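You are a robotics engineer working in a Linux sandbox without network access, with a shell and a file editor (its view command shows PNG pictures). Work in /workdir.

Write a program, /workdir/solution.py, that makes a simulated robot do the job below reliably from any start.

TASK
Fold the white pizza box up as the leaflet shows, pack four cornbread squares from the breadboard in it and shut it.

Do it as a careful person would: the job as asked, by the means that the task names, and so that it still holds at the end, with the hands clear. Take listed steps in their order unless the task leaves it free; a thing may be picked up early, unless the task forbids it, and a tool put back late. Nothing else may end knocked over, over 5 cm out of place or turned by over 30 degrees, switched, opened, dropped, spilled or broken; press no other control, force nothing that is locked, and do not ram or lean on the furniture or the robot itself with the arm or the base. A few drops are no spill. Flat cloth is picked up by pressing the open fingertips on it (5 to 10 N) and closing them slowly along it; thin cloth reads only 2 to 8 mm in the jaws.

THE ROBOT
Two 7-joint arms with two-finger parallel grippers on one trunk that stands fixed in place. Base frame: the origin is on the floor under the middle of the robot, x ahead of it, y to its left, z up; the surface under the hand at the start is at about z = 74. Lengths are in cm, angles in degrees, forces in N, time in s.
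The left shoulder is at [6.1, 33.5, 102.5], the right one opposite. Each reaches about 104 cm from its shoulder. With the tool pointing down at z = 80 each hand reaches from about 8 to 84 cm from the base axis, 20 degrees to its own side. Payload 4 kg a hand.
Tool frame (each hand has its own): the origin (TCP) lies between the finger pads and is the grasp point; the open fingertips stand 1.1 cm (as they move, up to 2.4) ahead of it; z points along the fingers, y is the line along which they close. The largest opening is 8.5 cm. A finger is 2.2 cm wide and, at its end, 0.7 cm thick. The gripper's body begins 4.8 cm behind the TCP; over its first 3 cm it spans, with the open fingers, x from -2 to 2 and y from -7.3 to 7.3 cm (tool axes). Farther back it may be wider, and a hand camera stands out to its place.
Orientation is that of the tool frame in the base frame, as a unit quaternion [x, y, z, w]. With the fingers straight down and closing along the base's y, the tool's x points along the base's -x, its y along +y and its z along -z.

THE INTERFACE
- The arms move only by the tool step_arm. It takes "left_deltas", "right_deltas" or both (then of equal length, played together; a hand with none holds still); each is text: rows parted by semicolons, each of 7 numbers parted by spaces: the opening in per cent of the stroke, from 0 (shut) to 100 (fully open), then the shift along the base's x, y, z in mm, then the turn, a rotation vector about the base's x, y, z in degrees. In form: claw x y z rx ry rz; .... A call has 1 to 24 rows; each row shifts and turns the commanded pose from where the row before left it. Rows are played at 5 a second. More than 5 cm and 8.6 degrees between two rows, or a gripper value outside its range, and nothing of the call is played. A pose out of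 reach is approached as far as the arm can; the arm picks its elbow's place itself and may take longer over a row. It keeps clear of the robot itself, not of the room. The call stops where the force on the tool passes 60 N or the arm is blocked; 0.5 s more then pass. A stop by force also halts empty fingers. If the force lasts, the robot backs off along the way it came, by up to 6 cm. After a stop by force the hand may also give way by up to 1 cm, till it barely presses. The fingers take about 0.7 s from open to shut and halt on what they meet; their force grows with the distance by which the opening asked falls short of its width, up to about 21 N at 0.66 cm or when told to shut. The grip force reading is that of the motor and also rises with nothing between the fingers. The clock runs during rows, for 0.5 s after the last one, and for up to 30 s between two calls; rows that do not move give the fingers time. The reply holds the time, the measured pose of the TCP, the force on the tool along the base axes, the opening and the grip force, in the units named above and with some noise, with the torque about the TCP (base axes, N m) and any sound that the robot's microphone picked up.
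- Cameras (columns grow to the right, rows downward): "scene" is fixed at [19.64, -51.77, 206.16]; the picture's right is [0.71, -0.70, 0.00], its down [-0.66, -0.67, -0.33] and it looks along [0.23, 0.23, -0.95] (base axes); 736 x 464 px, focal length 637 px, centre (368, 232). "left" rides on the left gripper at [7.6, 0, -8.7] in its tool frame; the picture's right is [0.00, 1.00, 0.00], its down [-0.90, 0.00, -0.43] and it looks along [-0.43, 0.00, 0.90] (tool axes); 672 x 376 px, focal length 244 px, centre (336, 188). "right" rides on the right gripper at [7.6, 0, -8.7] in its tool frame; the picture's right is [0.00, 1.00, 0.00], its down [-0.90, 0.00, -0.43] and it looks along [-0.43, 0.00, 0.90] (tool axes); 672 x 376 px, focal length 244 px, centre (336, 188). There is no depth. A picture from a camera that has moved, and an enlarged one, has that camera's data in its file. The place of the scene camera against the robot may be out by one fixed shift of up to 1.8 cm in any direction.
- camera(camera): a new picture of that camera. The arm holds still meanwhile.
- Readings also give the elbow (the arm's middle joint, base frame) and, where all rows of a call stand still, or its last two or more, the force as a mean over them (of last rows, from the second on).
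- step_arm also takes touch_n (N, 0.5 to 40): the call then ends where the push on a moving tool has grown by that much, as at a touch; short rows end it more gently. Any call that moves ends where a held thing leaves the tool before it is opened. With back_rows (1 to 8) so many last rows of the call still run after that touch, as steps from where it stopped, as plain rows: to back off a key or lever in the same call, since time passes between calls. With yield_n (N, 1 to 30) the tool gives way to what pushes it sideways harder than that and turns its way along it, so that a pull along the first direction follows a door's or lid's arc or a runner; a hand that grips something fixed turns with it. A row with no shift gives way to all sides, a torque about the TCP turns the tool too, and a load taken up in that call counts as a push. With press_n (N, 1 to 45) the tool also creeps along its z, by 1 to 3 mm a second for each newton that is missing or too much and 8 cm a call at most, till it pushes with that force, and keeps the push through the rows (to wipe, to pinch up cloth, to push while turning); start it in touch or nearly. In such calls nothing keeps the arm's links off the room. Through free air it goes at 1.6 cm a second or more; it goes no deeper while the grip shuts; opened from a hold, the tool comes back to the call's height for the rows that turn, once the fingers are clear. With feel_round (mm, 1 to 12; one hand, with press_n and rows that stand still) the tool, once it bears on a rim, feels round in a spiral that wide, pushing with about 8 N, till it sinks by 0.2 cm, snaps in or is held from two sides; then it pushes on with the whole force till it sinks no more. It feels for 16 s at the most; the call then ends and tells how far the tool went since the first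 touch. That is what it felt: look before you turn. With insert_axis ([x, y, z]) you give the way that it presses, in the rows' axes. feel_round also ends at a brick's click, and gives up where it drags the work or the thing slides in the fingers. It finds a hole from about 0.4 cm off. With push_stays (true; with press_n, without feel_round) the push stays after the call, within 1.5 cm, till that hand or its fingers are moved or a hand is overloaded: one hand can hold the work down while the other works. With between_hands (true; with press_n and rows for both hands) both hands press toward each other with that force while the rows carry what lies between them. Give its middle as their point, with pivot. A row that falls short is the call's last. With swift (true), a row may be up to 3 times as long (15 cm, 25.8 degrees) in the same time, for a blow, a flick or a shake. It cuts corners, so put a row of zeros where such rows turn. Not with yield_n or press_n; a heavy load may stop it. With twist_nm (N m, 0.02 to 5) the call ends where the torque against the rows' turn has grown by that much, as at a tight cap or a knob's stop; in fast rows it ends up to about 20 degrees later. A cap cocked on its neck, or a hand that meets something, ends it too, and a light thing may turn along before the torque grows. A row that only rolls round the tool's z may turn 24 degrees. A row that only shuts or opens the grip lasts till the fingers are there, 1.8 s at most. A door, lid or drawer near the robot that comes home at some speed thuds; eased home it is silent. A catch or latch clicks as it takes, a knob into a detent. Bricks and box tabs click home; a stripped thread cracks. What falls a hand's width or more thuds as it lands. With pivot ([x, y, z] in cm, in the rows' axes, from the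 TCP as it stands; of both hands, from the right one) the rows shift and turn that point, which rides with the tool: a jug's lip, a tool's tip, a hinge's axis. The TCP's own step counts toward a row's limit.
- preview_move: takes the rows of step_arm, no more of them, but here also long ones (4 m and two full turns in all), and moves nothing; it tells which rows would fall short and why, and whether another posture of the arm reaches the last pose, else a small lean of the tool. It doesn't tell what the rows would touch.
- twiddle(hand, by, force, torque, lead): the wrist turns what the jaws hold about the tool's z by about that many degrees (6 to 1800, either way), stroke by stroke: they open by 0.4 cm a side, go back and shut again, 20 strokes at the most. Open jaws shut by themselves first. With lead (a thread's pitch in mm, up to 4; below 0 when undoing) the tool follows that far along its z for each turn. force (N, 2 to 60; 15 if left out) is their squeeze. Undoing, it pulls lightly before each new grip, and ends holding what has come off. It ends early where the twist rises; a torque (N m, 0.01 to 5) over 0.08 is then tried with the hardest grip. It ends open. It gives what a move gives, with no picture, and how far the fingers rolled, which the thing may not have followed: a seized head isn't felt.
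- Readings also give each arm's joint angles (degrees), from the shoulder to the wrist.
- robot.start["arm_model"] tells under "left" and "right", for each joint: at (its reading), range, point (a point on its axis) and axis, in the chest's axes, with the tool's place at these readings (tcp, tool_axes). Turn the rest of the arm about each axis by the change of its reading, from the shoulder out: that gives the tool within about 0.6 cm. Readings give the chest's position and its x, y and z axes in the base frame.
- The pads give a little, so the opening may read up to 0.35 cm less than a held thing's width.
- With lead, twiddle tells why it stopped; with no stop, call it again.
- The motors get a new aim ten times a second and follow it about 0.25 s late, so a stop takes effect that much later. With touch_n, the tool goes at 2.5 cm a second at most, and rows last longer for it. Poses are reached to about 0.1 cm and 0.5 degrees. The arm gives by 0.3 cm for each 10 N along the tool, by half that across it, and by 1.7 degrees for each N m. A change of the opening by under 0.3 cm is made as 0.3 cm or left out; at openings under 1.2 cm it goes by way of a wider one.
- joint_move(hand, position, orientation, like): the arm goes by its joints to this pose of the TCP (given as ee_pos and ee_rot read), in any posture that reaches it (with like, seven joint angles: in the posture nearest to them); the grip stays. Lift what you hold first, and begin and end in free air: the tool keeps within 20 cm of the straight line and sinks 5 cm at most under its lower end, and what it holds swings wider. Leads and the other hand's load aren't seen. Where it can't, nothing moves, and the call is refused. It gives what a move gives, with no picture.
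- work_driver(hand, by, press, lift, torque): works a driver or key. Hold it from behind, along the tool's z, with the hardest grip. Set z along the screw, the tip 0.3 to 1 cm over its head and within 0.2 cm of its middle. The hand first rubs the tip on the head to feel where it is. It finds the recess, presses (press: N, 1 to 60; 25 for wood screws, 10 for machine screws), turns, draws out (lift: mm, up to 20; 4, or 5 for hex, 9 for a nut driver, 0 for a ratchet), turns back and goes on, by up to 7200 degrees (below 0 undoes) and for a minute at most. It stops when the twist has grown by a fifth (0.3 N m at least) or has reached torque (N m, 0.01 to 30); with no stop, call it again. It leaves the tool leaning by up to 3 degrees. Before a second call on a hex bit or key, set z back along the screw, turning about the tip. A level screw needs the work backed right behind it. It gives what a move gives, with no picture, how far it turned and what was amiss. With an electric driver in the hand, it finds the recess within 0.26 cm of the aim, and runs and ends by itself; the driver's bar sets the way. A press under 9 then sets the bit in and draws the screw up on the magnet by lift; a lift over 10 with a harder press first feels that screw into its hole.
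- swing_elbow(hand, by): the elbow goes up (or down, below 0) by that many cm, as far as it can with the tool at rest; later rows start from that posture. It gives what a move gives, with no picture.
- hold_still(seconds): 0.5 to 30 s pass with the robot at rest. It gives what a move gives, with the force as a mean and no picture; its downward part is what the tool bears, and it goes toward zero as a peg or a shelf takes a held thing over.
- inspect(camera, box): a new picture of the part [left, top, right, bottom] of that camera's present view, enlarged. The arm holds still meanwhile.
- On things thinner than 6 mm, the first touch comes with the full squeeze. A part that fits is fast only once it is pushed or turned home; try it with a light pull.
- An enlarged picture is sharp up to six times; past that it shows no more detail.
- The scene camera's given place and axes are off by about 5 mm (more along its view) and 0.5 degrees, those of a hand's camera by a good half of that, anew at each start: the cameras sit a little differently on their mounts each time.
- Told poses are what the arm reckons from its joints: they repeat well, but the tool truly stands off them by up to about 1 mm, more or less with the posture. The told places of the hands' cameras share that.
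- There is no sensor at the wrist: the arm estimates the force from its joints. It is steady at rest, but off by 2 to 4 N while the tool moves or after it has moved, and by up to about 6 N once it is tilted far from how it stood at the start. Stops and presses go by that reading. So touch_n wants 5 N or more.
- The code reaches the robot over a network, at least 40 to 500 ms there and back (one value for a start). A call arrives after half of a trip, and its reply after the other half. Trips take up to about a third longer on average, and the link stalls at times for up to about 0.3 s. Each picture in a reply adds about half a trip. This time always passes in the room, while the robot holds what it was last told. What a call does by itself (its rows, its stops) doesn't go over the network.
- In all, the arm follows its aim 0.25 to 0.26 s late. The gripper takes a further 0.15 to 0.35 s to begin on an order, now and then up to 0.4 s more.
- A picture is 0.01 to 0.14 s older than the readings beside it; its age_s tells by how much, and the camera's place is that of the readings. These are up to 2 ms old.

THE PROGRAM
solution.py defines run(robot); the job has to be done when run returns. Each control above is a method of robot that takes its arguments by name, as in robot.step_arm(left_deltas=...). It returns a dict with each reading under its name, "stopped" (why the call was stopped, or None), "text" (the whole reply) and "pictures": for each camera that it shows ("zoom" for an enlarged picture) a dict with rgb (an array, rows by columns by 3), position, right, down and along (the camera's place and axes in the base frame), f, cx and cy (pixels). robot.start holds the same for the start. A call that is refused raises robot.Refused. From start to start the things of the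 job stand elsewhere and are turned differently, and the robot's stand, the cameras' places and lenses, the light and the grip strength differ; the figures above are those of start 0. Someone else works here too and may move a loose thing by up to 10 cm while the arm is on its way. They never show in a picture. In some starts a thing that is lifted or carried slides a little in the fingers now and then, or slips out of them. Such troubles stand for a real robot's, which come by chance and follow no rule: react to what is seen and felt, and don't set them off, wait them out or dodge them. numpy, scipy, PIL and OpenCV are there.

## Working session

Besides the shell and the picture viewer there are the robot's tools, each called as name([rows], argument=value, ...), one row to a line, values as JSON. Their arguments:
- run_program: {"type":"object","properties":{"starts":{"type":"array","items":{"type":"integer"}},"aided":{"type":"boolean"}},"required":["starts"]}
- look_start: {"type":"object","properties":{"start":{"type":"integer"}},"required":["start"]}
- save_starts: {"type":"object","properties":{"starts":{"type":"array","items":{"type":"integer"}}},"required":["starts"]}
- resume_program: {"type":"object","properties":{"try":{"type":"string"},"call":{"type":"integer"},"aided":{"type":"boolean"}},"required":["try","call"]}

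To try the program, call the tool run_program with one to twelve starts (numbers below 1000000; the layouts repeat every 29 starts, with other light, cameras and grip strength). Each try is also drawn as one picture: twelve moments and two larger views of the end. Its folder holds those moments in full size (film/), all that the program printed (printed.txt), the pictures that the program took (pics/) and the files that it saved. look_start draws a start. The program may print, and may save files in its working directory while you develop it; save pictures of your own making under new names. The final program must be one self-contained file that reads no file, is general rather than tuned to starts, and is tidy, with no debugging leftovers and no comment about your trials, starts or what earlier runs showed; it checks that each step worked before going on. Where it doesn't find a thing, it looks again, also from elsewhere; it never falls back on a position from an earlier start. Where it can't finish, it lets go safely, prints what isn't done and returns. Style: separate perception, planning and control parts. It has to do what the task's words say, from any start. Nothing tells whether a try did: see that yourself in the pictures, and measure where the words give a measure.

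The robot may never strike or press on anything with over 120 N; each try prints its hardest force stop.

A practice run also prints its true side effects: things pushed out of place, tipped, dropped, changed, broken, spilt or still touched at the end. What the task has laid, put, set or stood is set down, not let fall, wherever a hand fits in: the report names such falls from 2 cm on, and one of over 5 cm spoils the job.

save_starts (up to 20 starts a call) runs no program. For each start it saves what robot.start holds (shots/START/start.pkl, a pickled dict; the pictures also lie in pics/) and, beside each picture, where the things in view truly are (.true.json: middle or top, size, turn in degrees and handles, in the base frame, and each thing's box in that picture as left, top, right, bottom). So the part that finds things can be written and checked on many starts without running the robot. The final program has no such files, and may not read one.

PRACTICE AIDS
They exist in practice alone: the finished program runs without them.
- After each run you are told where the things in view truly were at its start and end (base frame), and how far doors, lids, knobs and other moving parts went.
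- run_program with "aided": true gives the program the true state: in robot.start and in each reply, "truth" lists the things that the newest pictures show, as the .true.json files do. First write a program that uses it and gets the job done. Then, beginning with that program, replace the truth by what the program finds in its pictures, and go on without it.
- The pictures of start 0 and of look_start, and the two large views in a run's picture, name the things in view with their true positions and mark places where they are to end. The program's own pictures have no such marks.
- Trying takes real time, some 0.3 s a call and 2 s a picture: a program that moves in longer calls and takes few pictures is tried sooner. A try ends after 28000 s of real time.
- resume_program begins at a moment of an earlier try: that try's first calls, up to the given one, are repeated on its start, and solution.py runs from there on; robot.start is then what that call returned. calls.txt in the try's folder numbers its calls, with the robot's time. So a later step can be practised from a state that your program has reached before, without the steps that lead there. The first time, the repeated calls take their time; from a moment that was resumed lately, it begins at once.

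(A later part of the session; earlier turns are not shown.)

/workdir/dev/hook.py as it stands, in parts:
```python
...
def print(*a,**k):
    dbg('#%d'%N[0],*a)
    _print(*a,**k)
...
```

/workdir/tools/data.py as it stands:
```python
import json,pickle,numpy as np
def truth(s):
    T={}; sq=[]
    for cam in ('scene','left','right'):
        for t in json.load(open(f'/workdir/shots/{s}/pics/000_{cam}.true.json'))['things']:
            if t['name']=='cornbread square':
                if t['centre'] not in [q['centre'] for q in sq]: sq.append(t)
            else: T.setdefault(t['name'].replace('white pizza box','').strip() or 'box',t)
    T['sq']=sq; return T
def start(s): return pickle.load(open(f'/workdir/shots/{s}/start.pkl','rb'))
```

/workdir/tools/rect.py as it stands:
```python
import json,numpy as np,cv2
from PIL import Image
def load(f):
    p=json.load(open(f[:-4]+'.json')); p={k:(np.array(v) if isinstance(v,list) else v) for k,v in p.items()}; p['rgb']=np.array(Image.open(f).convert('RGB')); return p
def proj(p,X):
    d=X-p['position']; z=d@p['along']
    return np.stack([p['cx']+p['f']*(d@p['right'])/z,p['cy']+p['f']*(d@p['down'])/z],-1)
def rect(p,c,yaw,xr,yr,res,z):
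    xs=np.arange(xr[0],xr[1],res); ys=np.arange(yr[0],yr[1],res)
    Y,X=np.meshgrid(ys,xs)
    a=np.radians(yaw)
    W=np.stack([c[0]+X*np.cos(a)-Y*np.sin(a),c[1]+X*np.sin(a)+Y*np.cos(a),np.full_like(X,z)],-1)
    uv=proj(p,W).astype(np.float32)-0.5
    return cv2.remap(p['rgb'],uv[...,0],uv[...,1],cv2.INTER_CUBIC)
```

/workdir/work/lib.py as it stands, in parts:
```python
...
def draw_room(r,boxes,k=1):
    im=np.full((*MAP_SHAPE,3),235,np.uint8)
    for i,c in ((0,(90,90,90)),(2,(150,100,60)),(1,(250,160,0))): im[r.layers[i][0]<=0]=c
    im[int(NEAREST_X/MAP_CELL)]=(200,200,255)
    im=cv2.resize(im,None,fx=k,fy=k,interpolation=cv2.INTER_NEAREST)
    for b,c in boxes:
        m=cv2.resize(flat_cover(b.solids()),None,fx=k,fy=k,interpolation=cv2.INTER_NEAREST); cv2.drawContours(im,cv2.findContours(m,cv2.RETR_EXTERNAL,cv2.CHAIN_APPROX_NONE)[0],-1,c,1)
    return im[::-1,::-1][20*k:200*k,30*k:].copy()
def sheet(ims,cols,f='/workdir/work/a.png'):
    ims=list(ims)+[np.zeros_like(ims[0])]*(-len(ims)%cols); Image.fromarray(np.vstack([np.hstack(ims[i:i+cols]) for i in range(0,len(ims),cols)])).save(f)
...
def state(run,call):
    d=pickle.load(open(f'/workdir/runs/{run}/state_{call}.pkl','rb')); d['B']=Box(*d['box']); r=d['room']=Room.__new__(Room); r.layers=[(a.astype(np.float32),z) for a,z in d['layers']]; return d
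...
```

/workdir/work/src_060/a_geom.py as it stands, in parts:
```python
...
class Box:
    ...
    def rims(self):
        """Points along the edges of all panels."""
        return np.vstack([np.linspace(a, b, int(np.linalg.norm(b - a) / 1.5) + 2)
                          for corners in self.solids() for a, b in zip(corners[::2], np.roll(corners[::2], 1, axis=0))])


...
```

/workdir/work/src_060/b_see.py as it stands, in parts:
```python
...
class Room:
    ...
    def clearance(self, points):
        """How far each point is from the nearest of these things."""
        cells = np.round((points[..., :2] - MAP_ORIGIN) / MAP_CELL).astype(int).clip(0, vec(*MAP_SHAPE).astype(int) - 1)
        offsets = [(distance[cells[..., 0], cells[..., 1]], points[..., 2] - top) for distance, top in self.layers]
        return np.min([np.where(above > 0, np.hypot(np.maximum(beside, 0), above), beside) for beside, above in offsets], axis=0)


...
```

```bash
cd /workdir && cat src/b_see.py; cat work/lib.py; cat work/mock.py | head -80
```

```text
# ======================================================================================
# Perception
# ======================================================================================
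MOUNT_ERROR = vec(0.3, 0.3, 0.3, 0.3, 0.3, 0.3)      # of a hand's camera: shift and turn
MAP_ORIGIN, MAP_CELL, MAP_SHAPE = vec(0, -100), 0.5, (230, 320)
WOOD = vec(0.78, 0.47)                               # the table's green and blue over its red, once colours are balanced
NEAREST_X = 31.0                                     # nearer to the robot, the table may have ended
MAP_XY = MAP_ORIGIN + MAP_CELL * np.moveaxis(np.indices(MAP_SHAPE), 0, -1)


def sample(image, pixels, nearest=False):
    pixels = np.asarray(pixels, np.float32)
    return cv2.remap(image.astype(np.float32), pixels[..., 0], pixels[..., 1],
                     cv2.INTER_NEAREST if nearest else cv2.INTER_LINEAR)


class View:
    """One picture, with the colour ratios that tell card, wood and cake apart."""

    def __init__(self, picture, error=np.zeros(6), opening=None, cast=None):
        self.place = vec(*picture["position"])
        self.axes = vec(picture["right"], picture["down"], picture["along"])
        self.focus, self.middle, self.error = picture["f"], vec(picture["cx"], picture["cy"]) - 0.5, error
        colours = cv2.GaussianBlur(picture["rgb"].astype(np.float32), (0, 0), 0.7) + 1
        self.red, ratios = colours[..., 0], colours[..., 1:] / colours[..., :1]
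        self.clear = self.clear_of_fingers(opening)
        self.cast = self.colour_cast(ratios) if cast is None else cast
        green, self.blue = np.moveaxis(ratios / self.cast, 2, 0)
        glaring = self.red > 245
        pale = np.where(glaring, np.maximum(self.blue, ratios[..., 1]) > 0.85, self.blue > 0.69)
        self.card = self.clear & pale & (green > 0.84) & (green < 1.15) & (self.red > 35)
        self.wood = self.clear & ~pale & (self.blue > 0.28) & (green > 0.66) & (green < 1.08)
        self.bare = self.wood & (self.blue < np.where(glaring, 0.75, 0.59))
        self.warm = self.clear & (self.blue < 0.5) & (green > 0.48) & (green < 0.98)
        self.cake = self.warm & (self.blue < 0.39)
        self.reddish = green - self.blue / 2 < 0.512
        yellow = 0.5 + 0.77 * green
        self.glow = np.log(self.red * yellow / np.where(green > 0.45, self.blue / yellow, 1).clip(0.24, 1))

    def clear_of_fingers(self, opening):
        row, column = np.indices(self.red.shape)
        if opening is None:
            return row >= 0
        aside = abs(column - self.middle[0])
        return (row < 203 + 0.45 * np.maximum(0, aside - 30 - 11 * opening)) | (aside < 9 * opening) & (row < 325)

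    def colour_cast(self, ratios):
        """How the camera tints the table."""
        seen = self.on_map(ratios * self.clear[..., None])[(abs(MAP_XY - (57, -10)) < (24, 50)).all(axis=2)]
        wooden = seen[(abs(seen - WOOD) < (0.14, 0.2)).all(axis=1)]
        return np.median(wooden, axis=0) / WOOD if len(wooden) else np.ones(2)

    def camera(self, error=None):
        error = self.error if error is None else error
        return self.place + error[:3] @ self.axes, rotation(error[3:]) @ self.axes

    def project(self, points, error=None):
        place, camera_axes = self.camera(error)
        seen = (points - place) @ camera_axes.T
        return self.middle + self.focus * seen[..., :2] / np.maximum(seen[..., 2:], 1.0)

    def on_level(self, pixel, z):
        place, camera_axes = self.camera()
        ray = np.append((pixel - self.middle) / self.focus, 1) @ camera_axes
        return place + ray * (z - place[2]) / ray[2]

    def on_map(self, image, z=TABLE_Z):
        """The image as it lies on the table top, or on another level."""
        return sample(image, self.project(np.dstack([MAP_XY, np.full(MAP_SHAPE, z)])))

    def hull(self, corners):
        pixels = self.project(corners)
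        return pixels, cv2.convexHull(pixels.astype(np.float32), clockwise=False, returnPoints=False)[:, 0]

    def cover(self, solids):
        """Which pixels the solids cover."""
        mask = np.zeros(self.red.shape, np.uint8)
        for pixels, hull in map(self.hull, solids):
            cv2.fillConvexPoly(mask, np.round(16 * pixels[hull]).astype(np.int32), 1, shift=4)
        return mask

    def outline(self, solids):
        """Points on the outline of the solids, as blends of their corners, and its normals."""
        blends, normals, first = [], [], 0
        for corners in solids:
            pixels, hull = self.hull(corners)
            for a, b in zip(hull, np.roll(hull, -1)):
                side = pixels[b] - pixels[a]
                length = np.linalg.norm(side)
                for along in np.arange(3.0, min(length, 600) - 2.5, 3.0):
                    blends.append((first + a, first + b, along / length))
                    normals.append(vec(side[1], -side[0]) / length)
            first += len(corners)
        blends, normals = np.reshape(blends, (-1, 3)), np.reshape(normals, (-1, 2))
        beyond = self.project(blend(solids, blends)) + 2.5 * normals
        keep = sample(self.clear & ~self.cover(solids).astype(bool), beyond[None], nearest=True)[0] > 0
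        return blends[keep], normals[keep]

    def edges(self, image, pixels, normals, reach, least):
        """Along each normal, where the image falls most steeply, and whether it does so clearly."""
        steps = np.arange(-reach - 2, reach + 2.1, 0.5)
        profile = sample(image, pixels[:, None] + steps[:, None] * normals[:, None])
        fall = profile[:, :-6] - profile[:, 6:]
        steps = steps[3:-3]
        peak = np.argmax(fall * (1 - 0.3 * (steps / (reach + 1)) ** 2), axis=1)
        height = fall[np.arange(len(peak)), peak]
        weight = np.maximum(fall - 0.6 * height[:, None], 0) * (abs(steps - steps[peak, None]) < 2.6) + 1e-9
        offset = weight @ steps / weight.sum(axis=1)
        return pixels + offset[:, None] * normals, height > least

    def card_edges(self, pixels, normals, reach):
        found, clear = self.edges(np.clip(self.blue, 0.3, 1.05), pixels, normals, reach, 0.10)
        inside, outside = (sample(mask, (found + by * normals)[None])[0] > 0.4
                           for mask, by in ((self.card, -2.5), (self.wood, 3.5)))
        return found, clear & inside & outside

    def cake_edges(self, pixels, normals, reach):
        found, clear = self.edges(self.glow, pixels, normals, reach, 0.2)
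        return found, clear & (sample(self.warm, (found - 3 * normals)[None])[0] > 0.4)


def blend(solids, blends):
    corners = np.vstack(solids)
    a, b = corners[blends[:, 0].astype(int)], corners[blends[:, 1].astype(int)]
    return a + blends[:, 2:] * (b - a)


def fit_outline(views, build, start, spread, find_edges, reaches):
    """Moves a model till its outline lies on the edges in the pictures.

    build(values) gives the solids and the camera's error (None: as known). The result is the
    values and the number of outline points that lie on an edge, and of those in view.
    """
    values = start = vec(*start)
    for reach in reaches:
        solids, error = build(values)
        matches = []
        for view in views:
            view.error = view.error if error is None else error
            blends, normals = view.outline(solids)
            if len(blends):
                found, good = find_edges(view, view.project(blend(solids, blends)), normals, reach)
                matches.append((view, blends[good], normals[good], found[good], len(good)))

        def misses(values):
            solids, error = build(values)
            return np.concatenate([[]] + [((view.project(blend(solids, blends), error) - found) * normals).sum(axis=1)
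                                          for view, blends, normals, found, _ in matches])

        def residuals(values):
            miss = misses(values)
            return np.r_[miss / np.sqrt(1 + (4 * miss / reach) ** 2) / 1.5, (values - start) / spread]

        values = least_squares(residuals, values, x_scale=np.minimum(spread, 2), max_nfev=8).x
    return values, int((abs(misses(values)) < 1.3).sum()), sum(match[4] for match in matches)


def likeness(view):
    return view.card.astype(np.float32) - view.wood


def search_box(views, box, turns, reach):
    """The place near the given one where the box's shape best fits what is white on the table."""
    white = sum(view.on_map(likeness(view)) for view in views).clip(-1, 1)
    shape = np.zeros(MAP_SHAPE, np.uint8)
    eye = views[0].place
    middle = vec(*MAP_SHAPE) / 2
    for corners in box.solids():
        cast = eye[:2] + (corners[:, :2] - eye[:2]) * (eye[2] - TABLE_Z) / np.maximum(eye[2] - corners[:, 2:], 5)
        cells = (cast - box.centre[:2]) / MAP_CELL + middle
        cv2.fillConvexPoly(shape, cv2.convexHull(np.round(cells[:, ::-1]).astype(np.int32)), 1)
    ring = cv2.dilate(shape, np.ones((11, 11))) - shape
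    pattern = (shape / shape.sum() - ring / ring.sum()).astype(np.float32)
    near = np.linalg.norm(MAP_XY - box.centre[:2], axis=2) < reach
    best = (-np.inf, box)
    for angle in turns:
        turned = cv2.warpAffine(pattern, cv2.getRotationMatrix2D(tuple(middle[::-1]), angle, 1), MAP_SHAPE[::-1])
        score = np.where(near, cv2.filter2D(white, -1, turned, borderType=cv2.BORDER_CONSTANT), -np.inf)
        cell = np.unravel_index(score.argmax(), MAP_SHAPE)
        if score[cell] > best[0]:
            best = (score[cell], box.moved(*MAP_XY[cell], wrap(box.yaw + angle)))
    return best[1]


def search_fold(views, box, panel):
    """The box with this crease at the angle that best fits what is white in the pictures."""
    whites = [likeness(view) for view in views]

    def fit(angle):
        solids = box.folded({panel: angle}).solids()
        return sum((view.cover(solids) * white).sum() for view, white in zip(views, whites)) - abs(angle - box.angle(panel))

    return box.folded({panel: max([box.angle(panel), *range(0, 100, 5)], key=fit)})


def fit_box(views, box, panels=(), with_camera=False):
    """The box with its place and these creases fitted, and how much of its outline was found."""
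    def make(values):
        return Box(*values[:3], {**box.folds, **dict(zip(panels, values[3:]))})

    start = [*box.centre[:2], box.yaw] + [box.angle(panel) for panel in panels] + [0.0] * 6 * with_camera
    spread = np.r_[3, 3, 10, [8] * len(panels), MOUNT_ERROR[:6 * with_camera]]
    values, found, count = fit_outline(
        views, lambda values: (make(values).solids(), values[-6:] if with_camera else None),
        start, spread, View.card_edges, (9, 5, 3, 2.5))
    if with_camera:
        for view in views:
            view.error = values[-6:]
    return make(values), found / max(count, 60)


def refit_box(views, box, changed):
    """Finds the box again after work on it: the best of several ways in which it may have changed."""
    guesses = [box, search_box(views, box, range(-40, 41, 4), 14)]
    for panel in changed:
        guesses += [other for guess in guesses for other in (search_fold(views, guess, panel), guess.folded({panel: 0}))]
    distinct = {(*np.round(guess.centre), round(guess.yaw / 4), *map(guess.angle, changed)): guess for guess in guesses[::-1]}
    return max((fit_box(views, guess, creases_in_sight(guess)) for guess in distinct.values()), key=lambda fit: fit[1])


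def creases_in_sight(box):
    """The creases that have been worked on and that shape the outline of the box.

    Once work on the lid has begun, the front wall is locked and serves as a fixed mark.
    """
    panels = [panel for panel in (*WINGS, "flap", "back", "lid") if panel in box.folds]
    panels = panels or [panel for panel in ("front", "inner") if panel in box.folds][:1]
    panels += [panel for panel in SIDES if panel in box.folds]
    return panels + [("ear", sx, sy) for sx in (1, -1) for sy in (1, -1)
                     if box.angle(("side", sx)) > 50 and box.angle(("ear", sx, sy)) < 60]


def calibrate(views, box, doubt):
    """The error in a camera's stated place and axes, from its pictures of the box."""
    error = fit_outline(views, lambda error: (box.solids(), error), np.zeros(6), doubt * MOUNT_ERROR,
                        View.card_edges, (14, 9, 5, 3))[0]
    for view in views:
        view.error = error
    return error


def on_board(view, square):
    """Whether the square stands on the board, whose wood is redder than the table's."""
    rim = vec(*[np.clip(1.5 * heading(angle), -1, 1) for angle in range(0, 360, 10)]) * (square.size / 2 + 0.7)
    pixels = view.project(rim @ turn(UP, square.yaw).T + square.foot)[None]
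    ground = sample(view.reddish, pixels)[sample(view.clear & (view.cover(square.solids()) == 0), pixels) > 0.99]
    return not len(ground) or ground.mean() > 0.4


def fit_square(view, x, y, packed):
    """The square near (x, y) that best fits the picture, and how much of its outline was found.

    Its height is left free in the fit, to take up the camera's error along its view.
    """
    def fit(start, spread, reaches):
        values, found, count = fit_outline([view], lambda values: (Square(*values).solids(), None),
                                           start, spread, View.cake_edges, reaches)
        return found / max(count, 12), tuple(values)

    size = view.focus / np.linalg.norm(vec(x, y, TABLE_Z + 3) - view.place)
    rough = max(fit((x, y, TABLE_Z + BOARD, yaw), vec(2, 2, 0.01, 30), (size, size / 2)) for yaw in (0, 45, 90, 135))[1]
    z = TABLE_Z + (CARD if packed else BOARD * on_board(view, Square(*rough)))
    share, (*foot, yaw) = max(fit((*rough[:2], z, rough[3] + yaw), vec(2, 2, 0.5, 30), (size, size / 2, 3, 2.5))
                              for yaw in (0, 90))
    return Square(*(foot + (z - foot[2]) / view.axes[2, 2] * view.axes[2]), yaw), share


def find_squares(view, box, packed=False):
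    """The cornbread squares in the box, or those outside it: warm spots that are brighter than what lies around."""
    level = TABLE_Z + 2.5
    seen, glow, cake = (view.on_map(image, level) for image in (view.clear, view.glow * view.clear, view.warm if packed else view.cake))
    radius = np.linalg.norm(np.indices((21, 21)) - 10, axis=0) * MAP_CELL

    def mean(image, where):
        kernel = where.astype(np.float32) / where.sum()
        return cv2.filter2D(image, -1, kernel) / np.maximum(cv2.filter2D(seen, -1, kernel), 1e-3)

    disc, ring = radius < 2.1, (radius > 3.4) & (radius < 4.6)
    whole = cv2.blur(seen, (11, 11)) > 0.8
    contrast = np.where(whole & (mean(cake, disc) > 0.7), mean(glow, disc) - mean(glow, ring), 0)
    peaks = (contrast > 0.3) & (contrast == cv2.dilate(contrast, np.ones((13, 13))))
    fits = [fit_square(view, x, y, packed) for x, y in MAP_XY[peaks] if box.holds(vec(x, y, level)) == packed]
    return merged(square for square, share in fits if share > (0.25 if packed else 0.6))


def merged(squares):
    """The squares without those that were seen twice."""
    kept = []
    for square in squares:
        kept += [square] * all(np.linalg.norm(square.foot - other.foot) > 3.5 for other in kept)
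    return kept


def flat_cover(solids):
    mask = np.zeros(MAP_SHAPE, np.uint8)
    for corners in solids:
        cells = np.round((corners[:, :2] - MAP_ORIGIN) / MAP_CELL).astype(np.int32)
        cv2.fillConvexPoly(mask, cv2.convexHull(cells[:, ::-1]), 1)
    return mask


def signed_distance(mask):
    outside, inside = (cv2.distanceTransform(part, cv2.DIST_L2, 5) for part in (1 - mask, mask))
    return MAP_CELL * (outside - inside)


class Room:
    """What stands on the table besides the box: the board, the squares, and all that is not seen to be bare."""

    def __init__(self, views, box, squares):
        board = flat_cover(Square(*square.foot, square.yaw, square.size + vec(3.6, 5.6, 0)).solids()[0] for square in squares)
        bare = cv2.dilate(board, np.ones((7, 7))) > 0
        for view in views:
            wood = view.bare | view.wood & (view.red > 245)
            bare |= view.on_map(wood | cv2.dilate(view.cover(box.solids()), np.ones((7, 7))) & view.clear) > 0.5
        tall = (~bare & (MAP_XY[..., 0] > NEAREST_X)).astype(np.uint8)
        tall = cv2.morphologyEx(cv2.morphologyEx(tall, cv2.MORPH_OPEN, np.ones((5, 5))), cv2.MORPH_CLOSE, np.ones((9, 9)))
        cakes = flat_cover(square.solids()[0] for square in squares)
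        self.layers = [(signed_distance(mask), TABLE_Z + height)
                       for mask, height in ((tall, 12), (cakes, BOARD + CAKE[2]), (board, BOARD))]

    def clearance(self, points):
        """How far each point is from the nearest of these things."""
        cells = np.round((points[..., :2] - MAP_ORIGIN) / MAP_CELL).astype(int).clip(0, vec(*MAP_SHAPE).astype(int) - 1)
        offsets = [(distance[cells[..., 0], cells[..., 1]], points[..., 2] - top) for distance, top in self.layers]
        return np.min([np.where(above > 0, np.hypot(np.maximum(beside, 0), above), beside) for beside, above in offsets], axis=0)


def wood_instead(view, box, hands):
    """The area in square cm of bare table that shows where the box should be and no ball of the hands is."""
    scale = view.focus / np.linalg.norm(box.point(0, 0) - view.place)
    inside = vec(*[box.point(x, y, z) for x in (-7, 7) for y in (-9.5, 8) for z in (0, 3.3)])
    rim, spot = (np.ones((int(size * scale) + 2,) * 2) for size in (1.4, 0.6))
    expected = cv2.erode(view.cover(box.solids()), rim) & ~view.cover([inside])
    for centre, radius in zip(hands[:, :3], hands[:, 3] + 1.5):
        depth = (centre - view.place) @ view.axes[2]
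        if depth > radius:
            cv2.circle(expected, view.project(centre).astype(int).tolist(), int(view.focus * radius / depth), 0, -1)
    return cv2.morphologyEx(expected & view.bare, cv2.MORPH_OPEN, spot).sum() / scale ** 2
import sys,time,glob; sys.path.insert(0,'/workdir/tools')
from data import *
from rect import load
from PIL import Image
for _f in ('a_geom','b_see','c_plan'): exec(compile(open(f'/workdir/src/{_f}.py').read(),f'/workdir/src/{_f}.py','exec'))
def overlay(v,solids,fe,k=2):
    im=cv2.resize(v.rgb,None,fx=k,fy=k,interpolation=cv2.INTER_CUBIC); bl,n=v.outline(solids); px=v.project(blend(solids,bl)); f,g=fe(v,px,n,2.5)
    for p,q,ok,nn in zip(px,f,g,n):
        d=(q-p)@nn; c=(0,0,255) if ok and abs(d)<1.3 else (255,0,0) if ok else (0,0,0)
        cv2.circle(im,tuple(np.round((p+0.5)*k-0.5).astype(int).tolist()),1,c,-1)
        if ok: cv2.line(im,tuple(np.round((p+.5)*k-.5).astype(int).tolist()),tuple(np.round((p+.5+4*d*nn)*k-.5).astype(int).tolist()),(0,160,0),1)
    return im
def V(f,**k):
    p=load(f)
    if '/runs/' in f and 'cast' not in k:
        run=f.split('/runs/')[1].split('/')[0]; cam=f[:-4].split('_')[-1]
        if (run,cam) not in _CAST:
            P=pic_of(run); _CAST[run,cam]=View(load(P[min(c for c in P if P[c].endswith(cam+'.png'))]),opening=None if cam=='scene' else 0).cast
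        k['cast']=_CAST[run,cam]
    v=View(p,**k); v.rgb=p['rgb']; return v
_CAST={}
def fine_truth(s):
    T=truth(s); b=Box(*T['box']['centre'][:2],T['box']['yaw']); A=[];W=[]
    loc={'box':(0,0),'right side':(11.125,0),'left side':(-11.125,0),'back wall':(0,11.6),'front wall':(0,-11.62),'wall top':(0,-14.4),'lid':(0,22.72),'lid flap':(0,33.45)}
    for k,l in loc.items():
        if k in T: A.append(l); W.append(T[k]['centre'][:2])
    r=least_squares(lambda p:np.ravel([Box(*p).point(*l)[:2]-w for l,w in zip(A,W)]),[*b.centre[:2],b.yaw]); return Box(*r.x)
def true_squares(s): return [Square(*q['centre'][:2],75,q['yaw']) for q in truth(s)['sq']]
def true_room(s):
    import os,pickle
    f=f'/workdir/work/room{s}.pkl'
    if not os.path.exists(f):
        tb=fine_truth(s); vs=[V(f'/workdir/shots/{s}/pics/000_{c}.png',opening=w) for c,w in (('right',8.5),('left',8.5),('scene',None))]
        for v,sp in zip(vs,(1,1,4)):
            v.error=fit_outline([v],lambda e:(tb.solids(),e),np.zeros(6),MOUNT_ERROR*sp,View.card_edges,(14,9,5,3))[0]
        pickle.dump(Room(vs,tb,true_squares(s)).layers,open(f,'wb'))
    r=Room.__new__(Room); r.layers=pickle.load(open(f,'rb')); return r
def draw_room(r,boxes,k=1):
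    im=np.full((*MAP_SHAPE,3),235,np.uint8)
    for i,c in ((0,(90,90,90)),(2,(150,100,60)),(1,(250,160,0))): im[r.layers[i][0]<=0]=c
    im[int(NEAREST_X/MAP_CELL)]=(200,200,255)
    im=cv2.resize(im,None,fx=k,fy=k,interpolation=cv2.INTER_NEAREST)
    for b,c in boxes:
        m=cv2.resize(flat_cover(b.solids()),None,fx=k,fy=k,interpolation=cv2.INTER_NEAREST); cv2.drawContours(im,cv2.findContours(m,cv2.RETR_EXTERNAL,cv2.CHAIN_APPROX_NONE)[0],-1,c,1)
    return im[::-1,::-1][20*k:200*k,30*k:].copy()
def sheet(ims,cols,f='/workdir/work/a.png'):
    ims=list(ims)+[np.zeros_like(ims[0])]*(-len(ims)%cols); Image.fromarray(np.vstack([np.hstack(ims[i:i+cols]) for i in range(0,len(ims),cols)])).save(f)
import pickle
def state(run,call):
    d=pickle.load(open(f'/workdir/runs/{run}/state_{call}.pkl','rb')); d['B']=Box(*d['box']); r=d['room']=Room.__new__(Room); r.layers=[(a.astype(np.float32),z) for a,z in d['layers']]; return d
def pics(run,cam=''): return sorted(glob.glob(f'/workdir/runs/{run}/pics/*{cam}.png'))
import re as _re
def pic_of(run):
    """call number -> picture file"""
    out={}
    for cam in ('left','right','scene'):
        calls=[int(m[1]) for m in _re.finditer(r'^#(\d+) pic %s'%cam,open(f'/workdir/runs/{run}/log.txt').read(),_re.M)]
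        fs=sorted(pics(run,cam),key=lambda f:int(f.split('/')[-1].split('_')[0]))
        out.update(zip(calls,fs[len(fs)-len(calls):]))
    return out
exec(open('work/lib.py').read())
for _f in ('d_ctrl','e_job'): exec(compile(open(f'/workdir/src/{_f}.py').read(),f'/workdir/src/{_f}.py','exec'))
import pickle,traceback,os
class Robot:
    class Refused(Exception): pass
    def __init__(s,n):
        st=pickle.load(open(f'shots/{n}/start.pkl','rb')); s.t=0; s.worst={}; s.job=None
        s.p={h:(vec(*st[h+'_ee_pos']),Rotation.from_quat(st[h+'_ee_rot']).as_matrix(),8.5) for h in HANDS}; s.roll={h:wrist_roll(h,s.p[h]) for h in HANDS}; s.start=s.reply()
    def reply(s):
        r=dict(stopped=None,text='',time_s=s.t); names=[f.name for f in traceback.extract_stack()]
        if 'lock_front_wall' in names: r['text']='click'
        for h in HANDS:
            p=s.p[h]; w=p[2]
            if w<0.3 and 'travel' not in names: w=0.3
            if 'lock_front_wall' in names and abs(w-0.5)<1e-3: w=0.92
            g=5*('transfer' in names and 4.0<w<4.4)
            r.update({h+'_ee_pos':p[0],h+'_ee_rot':Rotation.from_matrix(p[1]).as_quat(),h+'_grip_width':w,h+'_gripper_force':g,h+'_ft_force':[0,0,0],h+'_joint angles':[0]*6+[s.roll[h]*(-1 if h=='left' else 1)]})
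        return r
    def note(s,k,v,who):
        if v<s.worst.get((k,who),99): s.worst[k,who]=v
    def step_arm(s,left_deltas=None,right_deltas=None,**o):
        rows={h:[vec(*map(float,r.split())) for r in d.split(';')] for h,d in (('left',left_deltas),('right',right_deltas)) if d}
        who='/'.join([f.name for f in traceback.extract_stack() if f.name not in ('<module>','run','carry_out','follow','move','call','step_arm','<lambda>')][-3:])
        for i in range(len(next(iter(rows.values())))):
            for h in rows:
                r=rows[h][i]; assert np.linalg.norm(r[1:4])<=50 and np.linalg.norm(r[4:])<=8.6 and 0<=r[0]<=100,(who,r)
                p=s.p[h]; s.p[h]=p=(p[0]+r[1:4]/10,rotation(r[4:])@p[1],r[0]*STROKE/100); s.roll[h]+=wrap(wrist_roll(h,p)-s.roll[h])
                s.note('reach',reach_margin(h,[p]),who); s.note('roll',(165-abs(s.roll[h]))/10,who)
                if s.job and s.job.eyes.room and s.t>20: s.note('room',room_gap(s.job.eyes.room,balls([p]))+1,who)
                if 'travel' in who and s.job and s.job.box:
                    rims=s.job.box.rims(); s.note('box',gap(balls([p]),rims[rims[:,2]>75]),who)
            s.note('gap',gap(balls([s.p['left']]),balls([s.p['right']])),who+'+'+'+'.join(rows)); os.environ.get('V') and os.environ['V'] in who and print(who[-20:],*rows,np.round(s.p[h][0]),round(s.roll[h]),round(gap(balls([s.p['left']]),balls([s.p['right']])),1)); s.t+=0.2
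        s.t+=0.7; return s.reply()
    def joint_move(s,**k): return s.reply()
    def hold_still(s,seconds): s.t+=seconds; return s.reply()
    def camera(s,camera): s.t+=0.3; return dict(pictures={camera:None},text='')
def play(n):
    G=globals(); r=Robot(n); j=r.job=Job(r); tb=fine_truth(n); loose=true_squares(n); packed=[]
    class FakeView:
        error=np.zeros(6); cast=None
        def __init__(s,*a): pass
    G.update(View=FakeView,search_box=lambda *a:tb,fit_box=lambda *a,**k:(tb,1),calibrate=lambda *a:np.zeros(6),find_squares=lambda v,b,packed=False,P=packed:P[:] if packed else loose[:],wood_instead=lambda *a:0,refit_box=lambda v,b,c:(b,1))
    room=true_room.__wrapped__(n) if 0 else ROOMS[n]; G['Room']=lambda *a:room
    Job.find_edge=lambda s,h,c,p:(s.arms.move(h,[c.push(c.length,0)]),15)[1]
    Arms.press=lambda s,h,p,f,b:s.move(h,[p])
    Eyes.look_at_box=_lab
    pp=_pp
    def plan_place(b,room,w,aw):
        r=pp(b,room,w,aw)
        if r: PL.append('%s(%d,%d,%d)'%(w.__name__[0],*r.centre[:2],r.yaw))
        return r
    PL=[]; G['plan_place']=plan_place
    def transfer(s,slot):
        q,_=choose_square(loose,s.box,slot,s.failures); _tr(s,slot); loose.remove(q); packed.append(Square(*s.box.point(*slot),s.box.yaw))
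    Job.transfer=transfer; j.run()
    print(n,'t=%.0f'%r.t,*PL,*['| %s %.1f %s'%(k[0],v,k[1].replace('play/','')) for k,v in sorted(r.worst.items()) if v<0 and 'look_round' not in k[1] and not (k[0]=='room' and 'transfer/' in k[1])])
_tr=Job.transfer; _lab=Eyes.look_at_box; _pp=plan_place
ns=list(map(int,sys.argv[1:])) or range(29); ROOMS={n:true_room(n) for n in ns}
for n in ns: play(n)
```

```bash
cd /workdir && cat src/d_ctrl.py; cat src/a_geom.py
```

```text
# ======================================================================================
# Control: the arms
# ======================================================================================
class Arms:
    """Plays paths of poses on the robot and keeps track of what it was last told."""

    def __init__(self, robot):
        self.robot, self.reading, self.clicks = robot, robot.start, 0
        self.aim = {hand: self.pose(hand) for hand in HANDS}

    def pose(self, hand):
        return (vec(*self.reading[hand + "_ee_pos"]), Rotation.from_quat(self.reading[hand + "_ee_rot"]).as_matrix(),
                float(np.clip(self.reading[hand + "_grip_width"], 0, STROKE)))

    def width(self, hand):
        return self.pose(hand)[2]

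    def squeeze(self, hand):
        return self.reading[hand + "_gripper_force"]

    def force(self, hand):
        return vec(*self.reading[hand + "_ft_force"])

    def call(self, name, **arguments):
        try:
            reply = getattr(self.robot, name)(**arguments)
        except self.robot.Refused as refusal:
            raise Trouble("the robot refused a call: %s" % refusal)
        if "left_ee_pos" in reply:
            self.reading = reply
        self.clicks += reply["text"].count("click")
        return reply

    def wait(self, seconds):
        self.call("hold_still", seconds=seconds)

    def rows(self, hand, path):
        return "; ".join(" ".join("%.4f" % number for number in (
            100 * end[2] / STROKE, *(10 * (end[0] - start[0])), *rotation_vector(end[1] @ start[1].T)))
            for start, end in zip([self.aim[hand]] + path, path))

    def follow(self, paths, step=3.0, **options):
        """Moves hands along paths of equal length, in rows of at most step cm.

        It goes on when something slides out from between the fingers; whether that matters is for the caller to check.
        """
        rows, last = [], self.aim
        for poses in zip(*paths.values()):
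            goal = dict(zip(paths, poses))
            count = int(np.ceil(max(steps_between(last[hand], goal[hand], step) for hand in goal) - 1e-6))
            rows += [{hand: part_way(last[hand], goal[hand], (index + 1) / count) for hand in goal} for index in range(count)]
            last = goal
        for first in range(0, len(rows), 24):
            part = rows[first:first + 24]
            reply = self.call("step_arm", **options,
                              **{hand + "_deltas": self.rows(hand, [row[hand] for row in part]) for hand in paths})
            self.aim.update(part[-1])
            if reply["stopped"] or "out of reach" in reply["text"]:
                wanted = dict(self.aim)
                for hand in HANDS:
                    if reply["stopped"] or hand + " hand out of reach" in reply["text"]:
                        self.settle(hand)
                slid = re.search(r"row (\d+).*held thing left", reply["text"])
                if not reply["stopped"]:
                    raise OutOfReach("a place is out of reach")
                if not slid:
                    raise Trouble("a move was cut short (%s)" % reply["stopped"])
                for hand in set(HANDS) - set(paths):
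                    self.move(hand, [wanted[hand]], 0.5)
                left_over = rows[min(first + int(slid[1]), len(rows) - 1):]
                return self.follow({hand: [row[hand] for row in left_over] for hand in paths}, step, **options)

    def move(self, hand, path, step=3.0, **options):
        self.follow({hand: path}, step, **options)

    def settle(self, hand):
        """Takes the measured pose as the aim; for a hand that touches nothing."""
        self.aim[hand] = opened(self.pose(hand), self.aim[hand][2])

    def grip(self, hand, opening):
        self.move(hand, [opened(self.aim[hand], opening)])

    def travel(self, hand, goal, height=88.0, step=4.6, **options):
        roll = self.reading[hand + "_joint angles"][6] * (-1 if hand == "left" else 1)
        path = route(hand, self.aim[hand], roll, goal, height, self.aim[OTHER[hand]])
        self.move(hand, path + [goal], step, **options)
        self.settle(hand)

    def rest(self, hand):
        """Takes a hand out of the way and unwinds its arm, whose joints stray in the course of the work."""
        goal = rest_pose(hand)
        try:
            if np.linalg.norm(self.aim[hand][0] - goal[0]) > 1:
                self.travel(hand, goal)
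            if abs(self.reading[hand + "_joint angles"][2]) < 20:
                return
        except Trouble:
            if self.aim[hand][0][2] < goal[0][2] - 5:
                self.move(hand, [raised(self.aim[hand], goal[0][2] - self.aim[hand][0][2])])
        self.call("joint_move", hand=hand, position=goal[0].tolist(),
                  orientation=Rotation.from_matrix(goal[1]).as_quat().tolist(), like=REST_JOINTS[hand])
        self.settle(hand)

    def lower(self, hand, pose, force=12):
        """The last way in, which is given up if the hand meets something with this force."""
        self.move(hand, [pose], force / 30, touch_n=force)

    def press(self, hand, pose, force, sideways):
        """Bears down on the place with the force, and sideways with the given one."""
        self.move(hand, [raised(pose, 0.5)], 1.5)
        idle, give = self.force(hand), 0.08 * np.eye(3) - 0.04 * np.outer(pose[1][:, 2], pose[1][:, 2])
        offset = felt = np.zeros(3)
        for part in (0.4, 0.8, 1, 1, 1):
            offset = offset - give @ (part * (force * UP - sideways) - felt)
            offset *= min(1, 3.2 / np.linalg.norm(offset))
            self.move(hand, [shifted(pose, offset)], 0.4)
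            felt = self.force(hand) - idle
        if felt[2] < force / 2:
            raise Trouble("the %s hand finds nothing to hold down" % hand)

    def lift_off(self, hand):
        """Takes the load off a pressing finger and draws it back."""
        here = opened(self.pose(hand), self.aim[hand][2])
        self.move(hand, [raised(here, 0.1), raised(here, 0.6)], 0.4)
        self.move(hand, [within_reach(hand, backed(raised(here, 2), 7))])

    def let_go(self):
        """Frees both hands from whatever they touch or hold and takes them away."""
        def unload(hand):
            self.move(hand, [opened(self.pose(hand), self.aim[hand][2])], 0.4)
            if self.aim[hand][2] < self.width(hand) - 0.1:
                self.grip(hand, min(self.width(hand) + 1.5, STROKE))

        def draw_back(hand):
            if self.aim[hand][0][2] < 94:
                self.move(hand, [backed(raised(self.aim[hand], 0.5), 1), backed(raised(self.aim[hand], 1), 7)], 1.0)

        for act, hand in itertools.product((unload, draw_back, self.rest, self.rest), HANDS):
            try:
                act(hand)
            except Trouble:
                continue


# ======================================================================================
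# Control: looking
# ======================================================================================
SURVEY = {"right": (vec(56, -22, TABLE_Z), (120, 0, -120)), "left": (vec(56, 4, TABLE_Z), (70, -50))}
VIEW_HEIGHT = 41.0
STRAY_WOOD = 6.0             # square cm of table that may seem to show where the box is


class Eyes:
    """Takes pictures and keeps what is known of the box, the squares and the room."""

    def __init__(self, arms):
        self.arms, self.errors = arms, {camera: np.zeros(6) for camera in HANDS + ("scene",)}
        self.casts, self.box, self.room = {}, None, None
        self.squares, self.alarm, self.tolerance = [], 0.0, STRAY_WOOD

    def view(self, camera):
        picture = self.arms.call("camera", camera=camera)["pictures"][camera]
        view = View(picture, self.errors[camera], None if camera == "scene" else self.arms.width(camera), self.casts.get(camera))
        self.casts[camera] = view.cast
        return view

    def view_from(self, hand, target, offset, up):
        self.arms.travel(hand, view_pose(hand, target, offset, up), 92)
        return self.view(hand)

    def look_round(self, hand, shift):
        target, rolls = SURVEY[hand]
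        self.arms.rest(OTHER[hand])
        return [self.view_from(hand, target + shift, VIEW_HEIGHT * UP, heading(azimuth(target - SHOULDER[hand]) + roll))
                for roll in rolls]

    def survey(self):
        """Finds the flat blank and, by it, how the cameras sit; then what else is on the table."""
        for shift in (0 * EX, -14 * EY, 8 * EX + 12 * EY):
            views = self.look_round("right", shift)
            box, share = fit_box(views, search_box(views, Box(60, -20, 0), range(0, 360, 5), 60), with_camera=True)
            if share > 0.6:
                self.box, self.errors["right"] = box, views[0].error
                break
        else:
            raise Trouble("the flat box is not in sight")
        self.arms.rest("right")
        others = {"scene": [self.view("scene")], "left": self.look_round("left", 0 * EX)}
        for camera, doubt in (("scene", 4), ("left", 1)):
            self.errors[camera] = calibrate(others[camera], box, doubt)
        self.squares = merged(square for view in others["left"] + views for square in find_squares(view, box))
        self.room = Room(views + others["left"] + others["scene"], box, self.squares)
        self.arms.rest("left")

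    def look_at_box(self, aside):
        middle = self.box.rims().mean(axis=0) * (1, 1, 0) + TABLE_Z * UP
        up = self.box.R @ EX * np.sign(self.box.R[:, 0] @ (middle - SHOULDER["right"]))
        across = 3 * up + aside * 8 * self.box.R @ EY
        try:
            return [self.view_from("right", middle, VIEW_HEIGHT * UP + side * across, up) for side in (1, -1)]
        except Trouble:
            return [self.view("right")]
        finally:
            self.arms.rest("right")

    def find_box(self, changed=()):
        """Measures where the box is and how it is folded; the changed creases may be at any angle."""
        self.arms.rest("left")
        before = self.box
        for aside, enough in ((1, 0.7), (-1, 0.7), (0, 0.63), (1, 0.56)):
            box, share = refit_box(self.look_at_box(aside), self.box, changed)
            if share > enough:
                self.box = box
                if np.linalg.norm(box.point(0, 20) - before.point(0, 20)) + np.linalg.norm(box.centre - before.centre) < 1.5:
                    self.tolerance = max(self.tolerance, 1.5 * self.alarm)
                self.alarm = 0.0
                return
            self.box = box if share > 0.5 else search_box([self.view("scene")], self.box, range(0, 360, 5), 60)
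        raise Trouble("the box is not in sight")

    def confirm(self, *hands):
        """Makes sure that the box is still where it was; an alarm that proves false raises the tolerance."""
        for camera in ("scene",) + hands:
            in_view = balls([self.arms.pose(hand) for hand in HANDS if hand != camera])
            area = wood_instead(self.view(camera), self.box, in_view)
            if area > self.tolerance:
                self.alarm = area
                raise Trouble("the box seems to have been moved")

    def find_packed(self):
        view = self.view_from("left", self.box.centre, 34 * UP - 2 * self.box.R @ EY, EX + 0.4 * self.box.R @ EY)
        return find_squares(view, self.box, packed=True)

    def find_loose(self):
        """The squares outside the box: first where some were last seen, then all around."""
        known = [np.mean([square.foot for square in self.squares], axis=0)] if self.squares else []
        for target in known + [vec(x, y, TABLE_Z) for x, y in ((62, 10), (52, -4), (72, 0), (56, 24), (62, -18))]:
            view = self.view_from("left", target, 30 * UP, unit((target - SHOULDER["left"]) * (1, 1, 0)))
            squares = find_squares(view, self.box)
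            if squares:
                self.squares = squares
                return squares
        raise Trouble("no more squares are in sight")

    def find_again(self, square):
        """The square as the left hand sees it from close by, and the others around it."""
        seen = find_squares(self.view("left"), self.box)
        for found in seen:
            if np.linalg.norm(found.foot - square.foot) < 2:
                return found, [other for other in merged(seen + self.squares) if other is not found]
        raise Trouble("the square is no longer where it was")
import itertools
import re

import cv2
import numpy as np
from scipy.optimize import least_squares
from scipy.spatial.transform import Rotation


class Trouble(Exception):
    """A step did not go as it should."""


class OutOfReach(Trouble):
    """An arm could not go where it was sent."""


# ======================================================================================
# Geometry: lengths in cm, angles in degrees
# ======================================================================================
EX, EY, UP = np.eye(3)
TABLE_Z = 74.0


def vec(*values):
    return np.array(values, float)


def unit(v):
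    return np.asarray(v, float) / np.linalg.norm(v)


def wrap(angle):
    return (angle + 180) % 360 - 180


def azimuth(v):
    return np.degrees(np.arctan2(v[1], v[0]))


def cos_sin(angle):
    return np.cos(np.radians(angle)), np.sin(np.radians(angle))


def heading(angle):
    return vec(*cos_sin(angle), 0)


def rotation(vector):
    return cv2.Rodrigues(np.radians(np.asarray(vector, float)))[0]


def turn(axis, angle):
    return rotation(unit(axis) * angle)


def rotation_vector(R):
    return np.degrees(Rotation.from_matrix(R).as_rotvec())


def axes(z, x):
    """The orientation whose z is the given one and whose x is as near as can be to x."""
    z = unit(z)
    x = unit(x - z * (x @ z))
    return np.column_stack([x, np.cross(z, x), z])


# ======================================================================================
# The box: rigid panels on creases, described as the flat blank lies
# (origin under the middle of the base, x along the front wall, y toward the lid)
# ======================================================================================
CARD = 0.3
SIDE_X, BASE_Y, EAR_Y, WALL = 8.65, 9.16, 8.82, 4.95
LID_Y, WING_X, FLAP_Y, TUCK = 14.05, 8.2, 31.38, 4.17


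def both_sides(half):
    return half + [(-x, y) for x, y in reversed(half)]


def make_panels():
    """name: (parent, middle of its crease, direction away from the crease, outline)"""
    panels = {
        "base": (None, None, None, both_sides([(SIDE_X, -BASE_Y), (SIDE_X, BASE_Y)])),
        "front": ("base", (0, -BASE_Y), -EY, both_sides([(8.8, -14.08), (8.8, -BASE_Y)])),
        "top": ("front", (0, -14.08), -EY, both_sides([(8.4, -14.72), (8.4, -14.08)])),
        "inner": ("top", (0, -14.72), -EY, both_sides([(8.1, -19.45), (8.4, -14.72)])),
        "back": ("base", (0, BASE_Y), EY, both_sides([(8.7, BASE_Y), (8.7, LID_Y)])),
        "lid": ("back", (0, LID_Y), EY, both_sides([(8.3, LID_Y), (8.3, FLAP_Y)])),
        "flap": ("lid", (0, FLAP_Y), EY, both_sides([(7.8, FLAP_Y), (6.6, 35.57)])),
    }
    side = [(SIDE_X, -8.85), (13.6, -8.85), (13.6, 8.85), (SIDE_X, 8.85)]
    ear = [(9.0, EAR_Y), (13.4, EAR_Y), (13.4, 12.63), (12.4, 14.6), (9.0, 14.6)]
    wing = [(WING_X, 14.77), (9.28, 15.03), (10.33, 15.92), (11.29, 17.24), (12.35, 19.33),
            (12.35, 29.24), (WING_X, 30.87)]
    for sx in (1, -1):
        panels["side", sx] = ("base", (sx * SIDE_X, 0), sx * EX, [(sx * x, y) for x, y in side])
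        panels["wing", sx] = ("lid", (sx * WING_X, 24), sx * EX, [(sx * x, y) for x, y in wing])
        for sy in (1, -1):
            panels["ear", sx, sy] = (("side", sx), (sx * 11.2, sy * EAR_Y), sy * EY,
                                     [(sx * x, sy * y) for x, y in ear])
    return panels


PANELS = make_panels()
SIDES, WINGS = ([(name, 1), (name, -1)] for name in ("side", "wing"))
CORNERS = [vec(*[(x, y, z) for x, y in panel[3] for z in (0, CARD)]) for panel in PANELS.values()]
CAKE, BEVEL, BOARD = (4.6, 5.2, 3.0), 0.33, 1.0


class Box:
    """Where the box lies on the table and how far each crease is folded."""

    def __init__(self, x, y, yaw, folds=None):
        self.centre, self.yaw, self.folds = vec(x, y, TABLE_Z), yaw, dict(folds or {})
        self.R = turn(UP, yaw)

    def folded(self, folds):
        return Box(*self.centre[:2], self.yaw, {**self.folds, **folds})

    def angle(self, panel):
        return self.folds.get(panel, 0.0)

    def moved(self, x, y, yaw):
        return Box(x, y, yaw, self.folds)

    def point(self, x, y, z=0.0):
        return self.centre + self.R @ vec(x, y, z)

    def local(self, points):
        return (points - self.centre) @ self.R

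    def holds(self, point):
        return max(abs(self.local(point)[:2])) < SIDE_X

    def frame(self, panel):
        """(R, t) that takes the flat blank's coordinates on this panel into the room."""
        parent, crease, out, _ = PANELS[panel]
        if parent is None:
            return self.R, self.centre
        R, t = self.frame(parent)
        fold, pivot = rotation(vec(out[1], -out[0], 0) * self.angle(panel)), vec(*crease, CARD / 2)
        return R @ fold, t + R @ (pivot - fold @ pivot)

    def solids(self):
        """The corners of each panel, in the room."""
        frames = [self.frame(panel) for panel in PANELS]
        return [corners @ R.T + t for corners, (R, t) in zip(CORNERS, frames)]

    def rims(self):
        """Points along the edges of all panels."""
        return np.vstack([np.linspace(a, b, int(np.linalg.norm(b - a) / 1.5) + 2)
                          for corners in self.solids() for a, b in zip(corners[::2], np.roll(corners[::2], 1, axis=0))])


class Square:
    """A cornbread square: the middle of its underside, its heading and its size."""

    def __init__(self, x, y, z, yaw, size=CAKE):
        self.foot, self.yaw, self.size = vec(x, y, z), yaw, vec(*size)

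    def solids(self):
        signs = vec(*itertools.product((-1, 1), repeat=3))
        corners = np.vstack([signs * (self.size / 2 - BEVEL * (1 - face)) for face in np.eye(3)])
        return [corners @ turn(UP, self.yaw).T + self.foot + self.size[2] / 2 * UP]

    def distance(self, points):
        """How far the nearest of the points is from the square; below zero inside it."""
        beyond = abs((points - self.foot - self.size[2] / 2 * UP) @ turn(UP, self.yaw)) - self.size / 2
        return (np.linalg.norm(beyond.clip(min=0), axis=1) + beyond.max(axis=1).clip(max=0)).min()
```

```bash
cd /workdir && ls runs/060_start74 | head -30; ls runs | tr '\n' ' '; cat tools/lg; cat runs/060_start74/printed.txt | head; ls shots/16/pics
```

```text
calls.txt
film
film.png
log.txt
pics
printed.txt
solution.py
state_105.pkl
state_142.pkl
state_16.pkl
state_177.pkl
state_234.pkl
state_248.pkl
state_278.pkl
state_308.pkl
state_337.pkl
state_364.pkl
state_448.pkl
state_46.pkl
state_486.pkl
state_61.pkl
state_91.pkl
003_start6 004_start3 005_start3 006_start3 007_start3 008_start3 009_start3 010_start3 011_start3 012_start3 013_start3 014_start1 015_start1 016_start1 017_start1 018_start1 019_start1 020_start1 021_start1 022_start1 023_start1 024_start1 025_start1 026_start1 027_start1 028_start1 029_start1 030_start1 031_start1 032_start1 033_start1 034_start1 035_start1 036_start1 037_start1 038_start1 039_start1 040_start1 041_start1 042_start1 043_start1 044_start0 044_start12 044_start28 044_start4 045_start1 045_start3 046_start1 046_start3 047_start3 048_start0 048_start1 048_start15 048_start16 048_start17 048_start2 048_start24 048_start5 049_start0 050_start29 050_start31 050_start32 050_start37 050_start44 050_start45 050_start46 050_start53 051_start46 052_start46 053_start46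 054_start46 055_start31 055_start33 055_start35 055_start36 055_start37 055_start38 055_start39 055_start40 055_start41 055_start46 055_start51 055_start57 056_start41 056_start42 056_start43 056_start47 056_start48 056_start49 056_start50 056_start51 056_start52 056_start54 056_start55 056_start56 057_start36 057_start50 057_start56 057_start58 057_start59 057_start60 057_start61 057_start62 057_start63 057_start64 057_start66 057_start67 058_start66 059_start66 060_start68 060_start69 060_start70 060_start71 060_start72 060_start73 060_start74 060_start75 060_start76 060_start77 060_start78 060_start79 #!/bin/bash
# lg RUN PATTERN KEEP : log lines matching PATTERN, truth limited to KEEP keys
python3 - "$@" <<'PY'
import sys,re
run,pat,keep=sys.argv[1:4]; keep=set(keep.split(','))
L=open(f'/workdir/runs/{run}/log.txt').read().split('\n')
rng=re.fullmatch(r'(\d+)-(\d+)',pat); cur=0
for l in L:
    m=re.match(r'#(\d+)',l); cur=int(m[1]) if m else cur
    if (int(rng[1])<=cur<=int(rng[2]) and ' pic ' not in l and 'wood 0.0' not in l) if rng else re.search(pat,l):
        if 'J' not in keep: l=re.sub(r' ?J\[[^]]*\]','',l)
        if 'all' not in keep: l=re.sub(r' (\w+)=-?\d+',lambda m:m[0] if m[1] in keep or m[1]=='t' else '',l)
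        print(re.sub(r'; the commanded pose.*','',l.replace('<module>/',''))[:210])
PY
END t=1065 calls=488 real=1635
000_left.json
000_left.png
000_left.true.json
000_right.json
000_right.png
000_right.true.json
000_scene.json
000_scene.png
000_scene.true.json
```

View /workdir/shots/16/pics/000_scene.png

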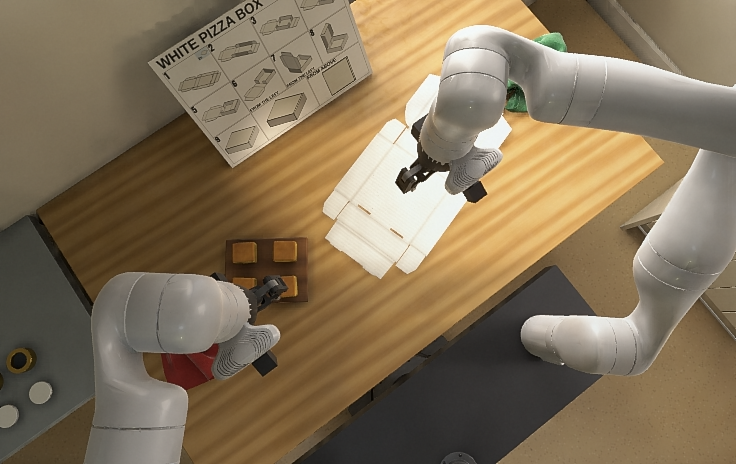

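```bash
cd /workdir && cat > work/t40.py <<'E'
exec(open('work/lib.py').read())
run='060_start74'
S=[state(run,c) for c in (16,46,61,91,105,142,177,234,248,278,308)]
for s in S: print(np.round(s['B'].centre[:2],1),round(s['B'].yaw))
r=S[0]['room']
ims=[draw_room(r,[(s['B'],(0,0,255))],3) for s in (S[0],S[2],S[4],S[8])]
sheet(ims,2)
print(r.clearance(S[0]['B'].rims()).min())
E
python3 work/t40.py
```

```text
[ 51.3 -27.5] -163
[ 51.1 -27.5] -162
[ 49. -25.] -180
[ 49. -25.] -179
[ 42.1 -21.8] -180
[ 42.1 -21.8] -180
[ 42.2 -21.8] 180
[ 42.3 -21.7] 180
[ 40.9 -11.9] -160
[ 41.2 -11.7] -161
[ 41.3 -11.7] -161
0.5
```

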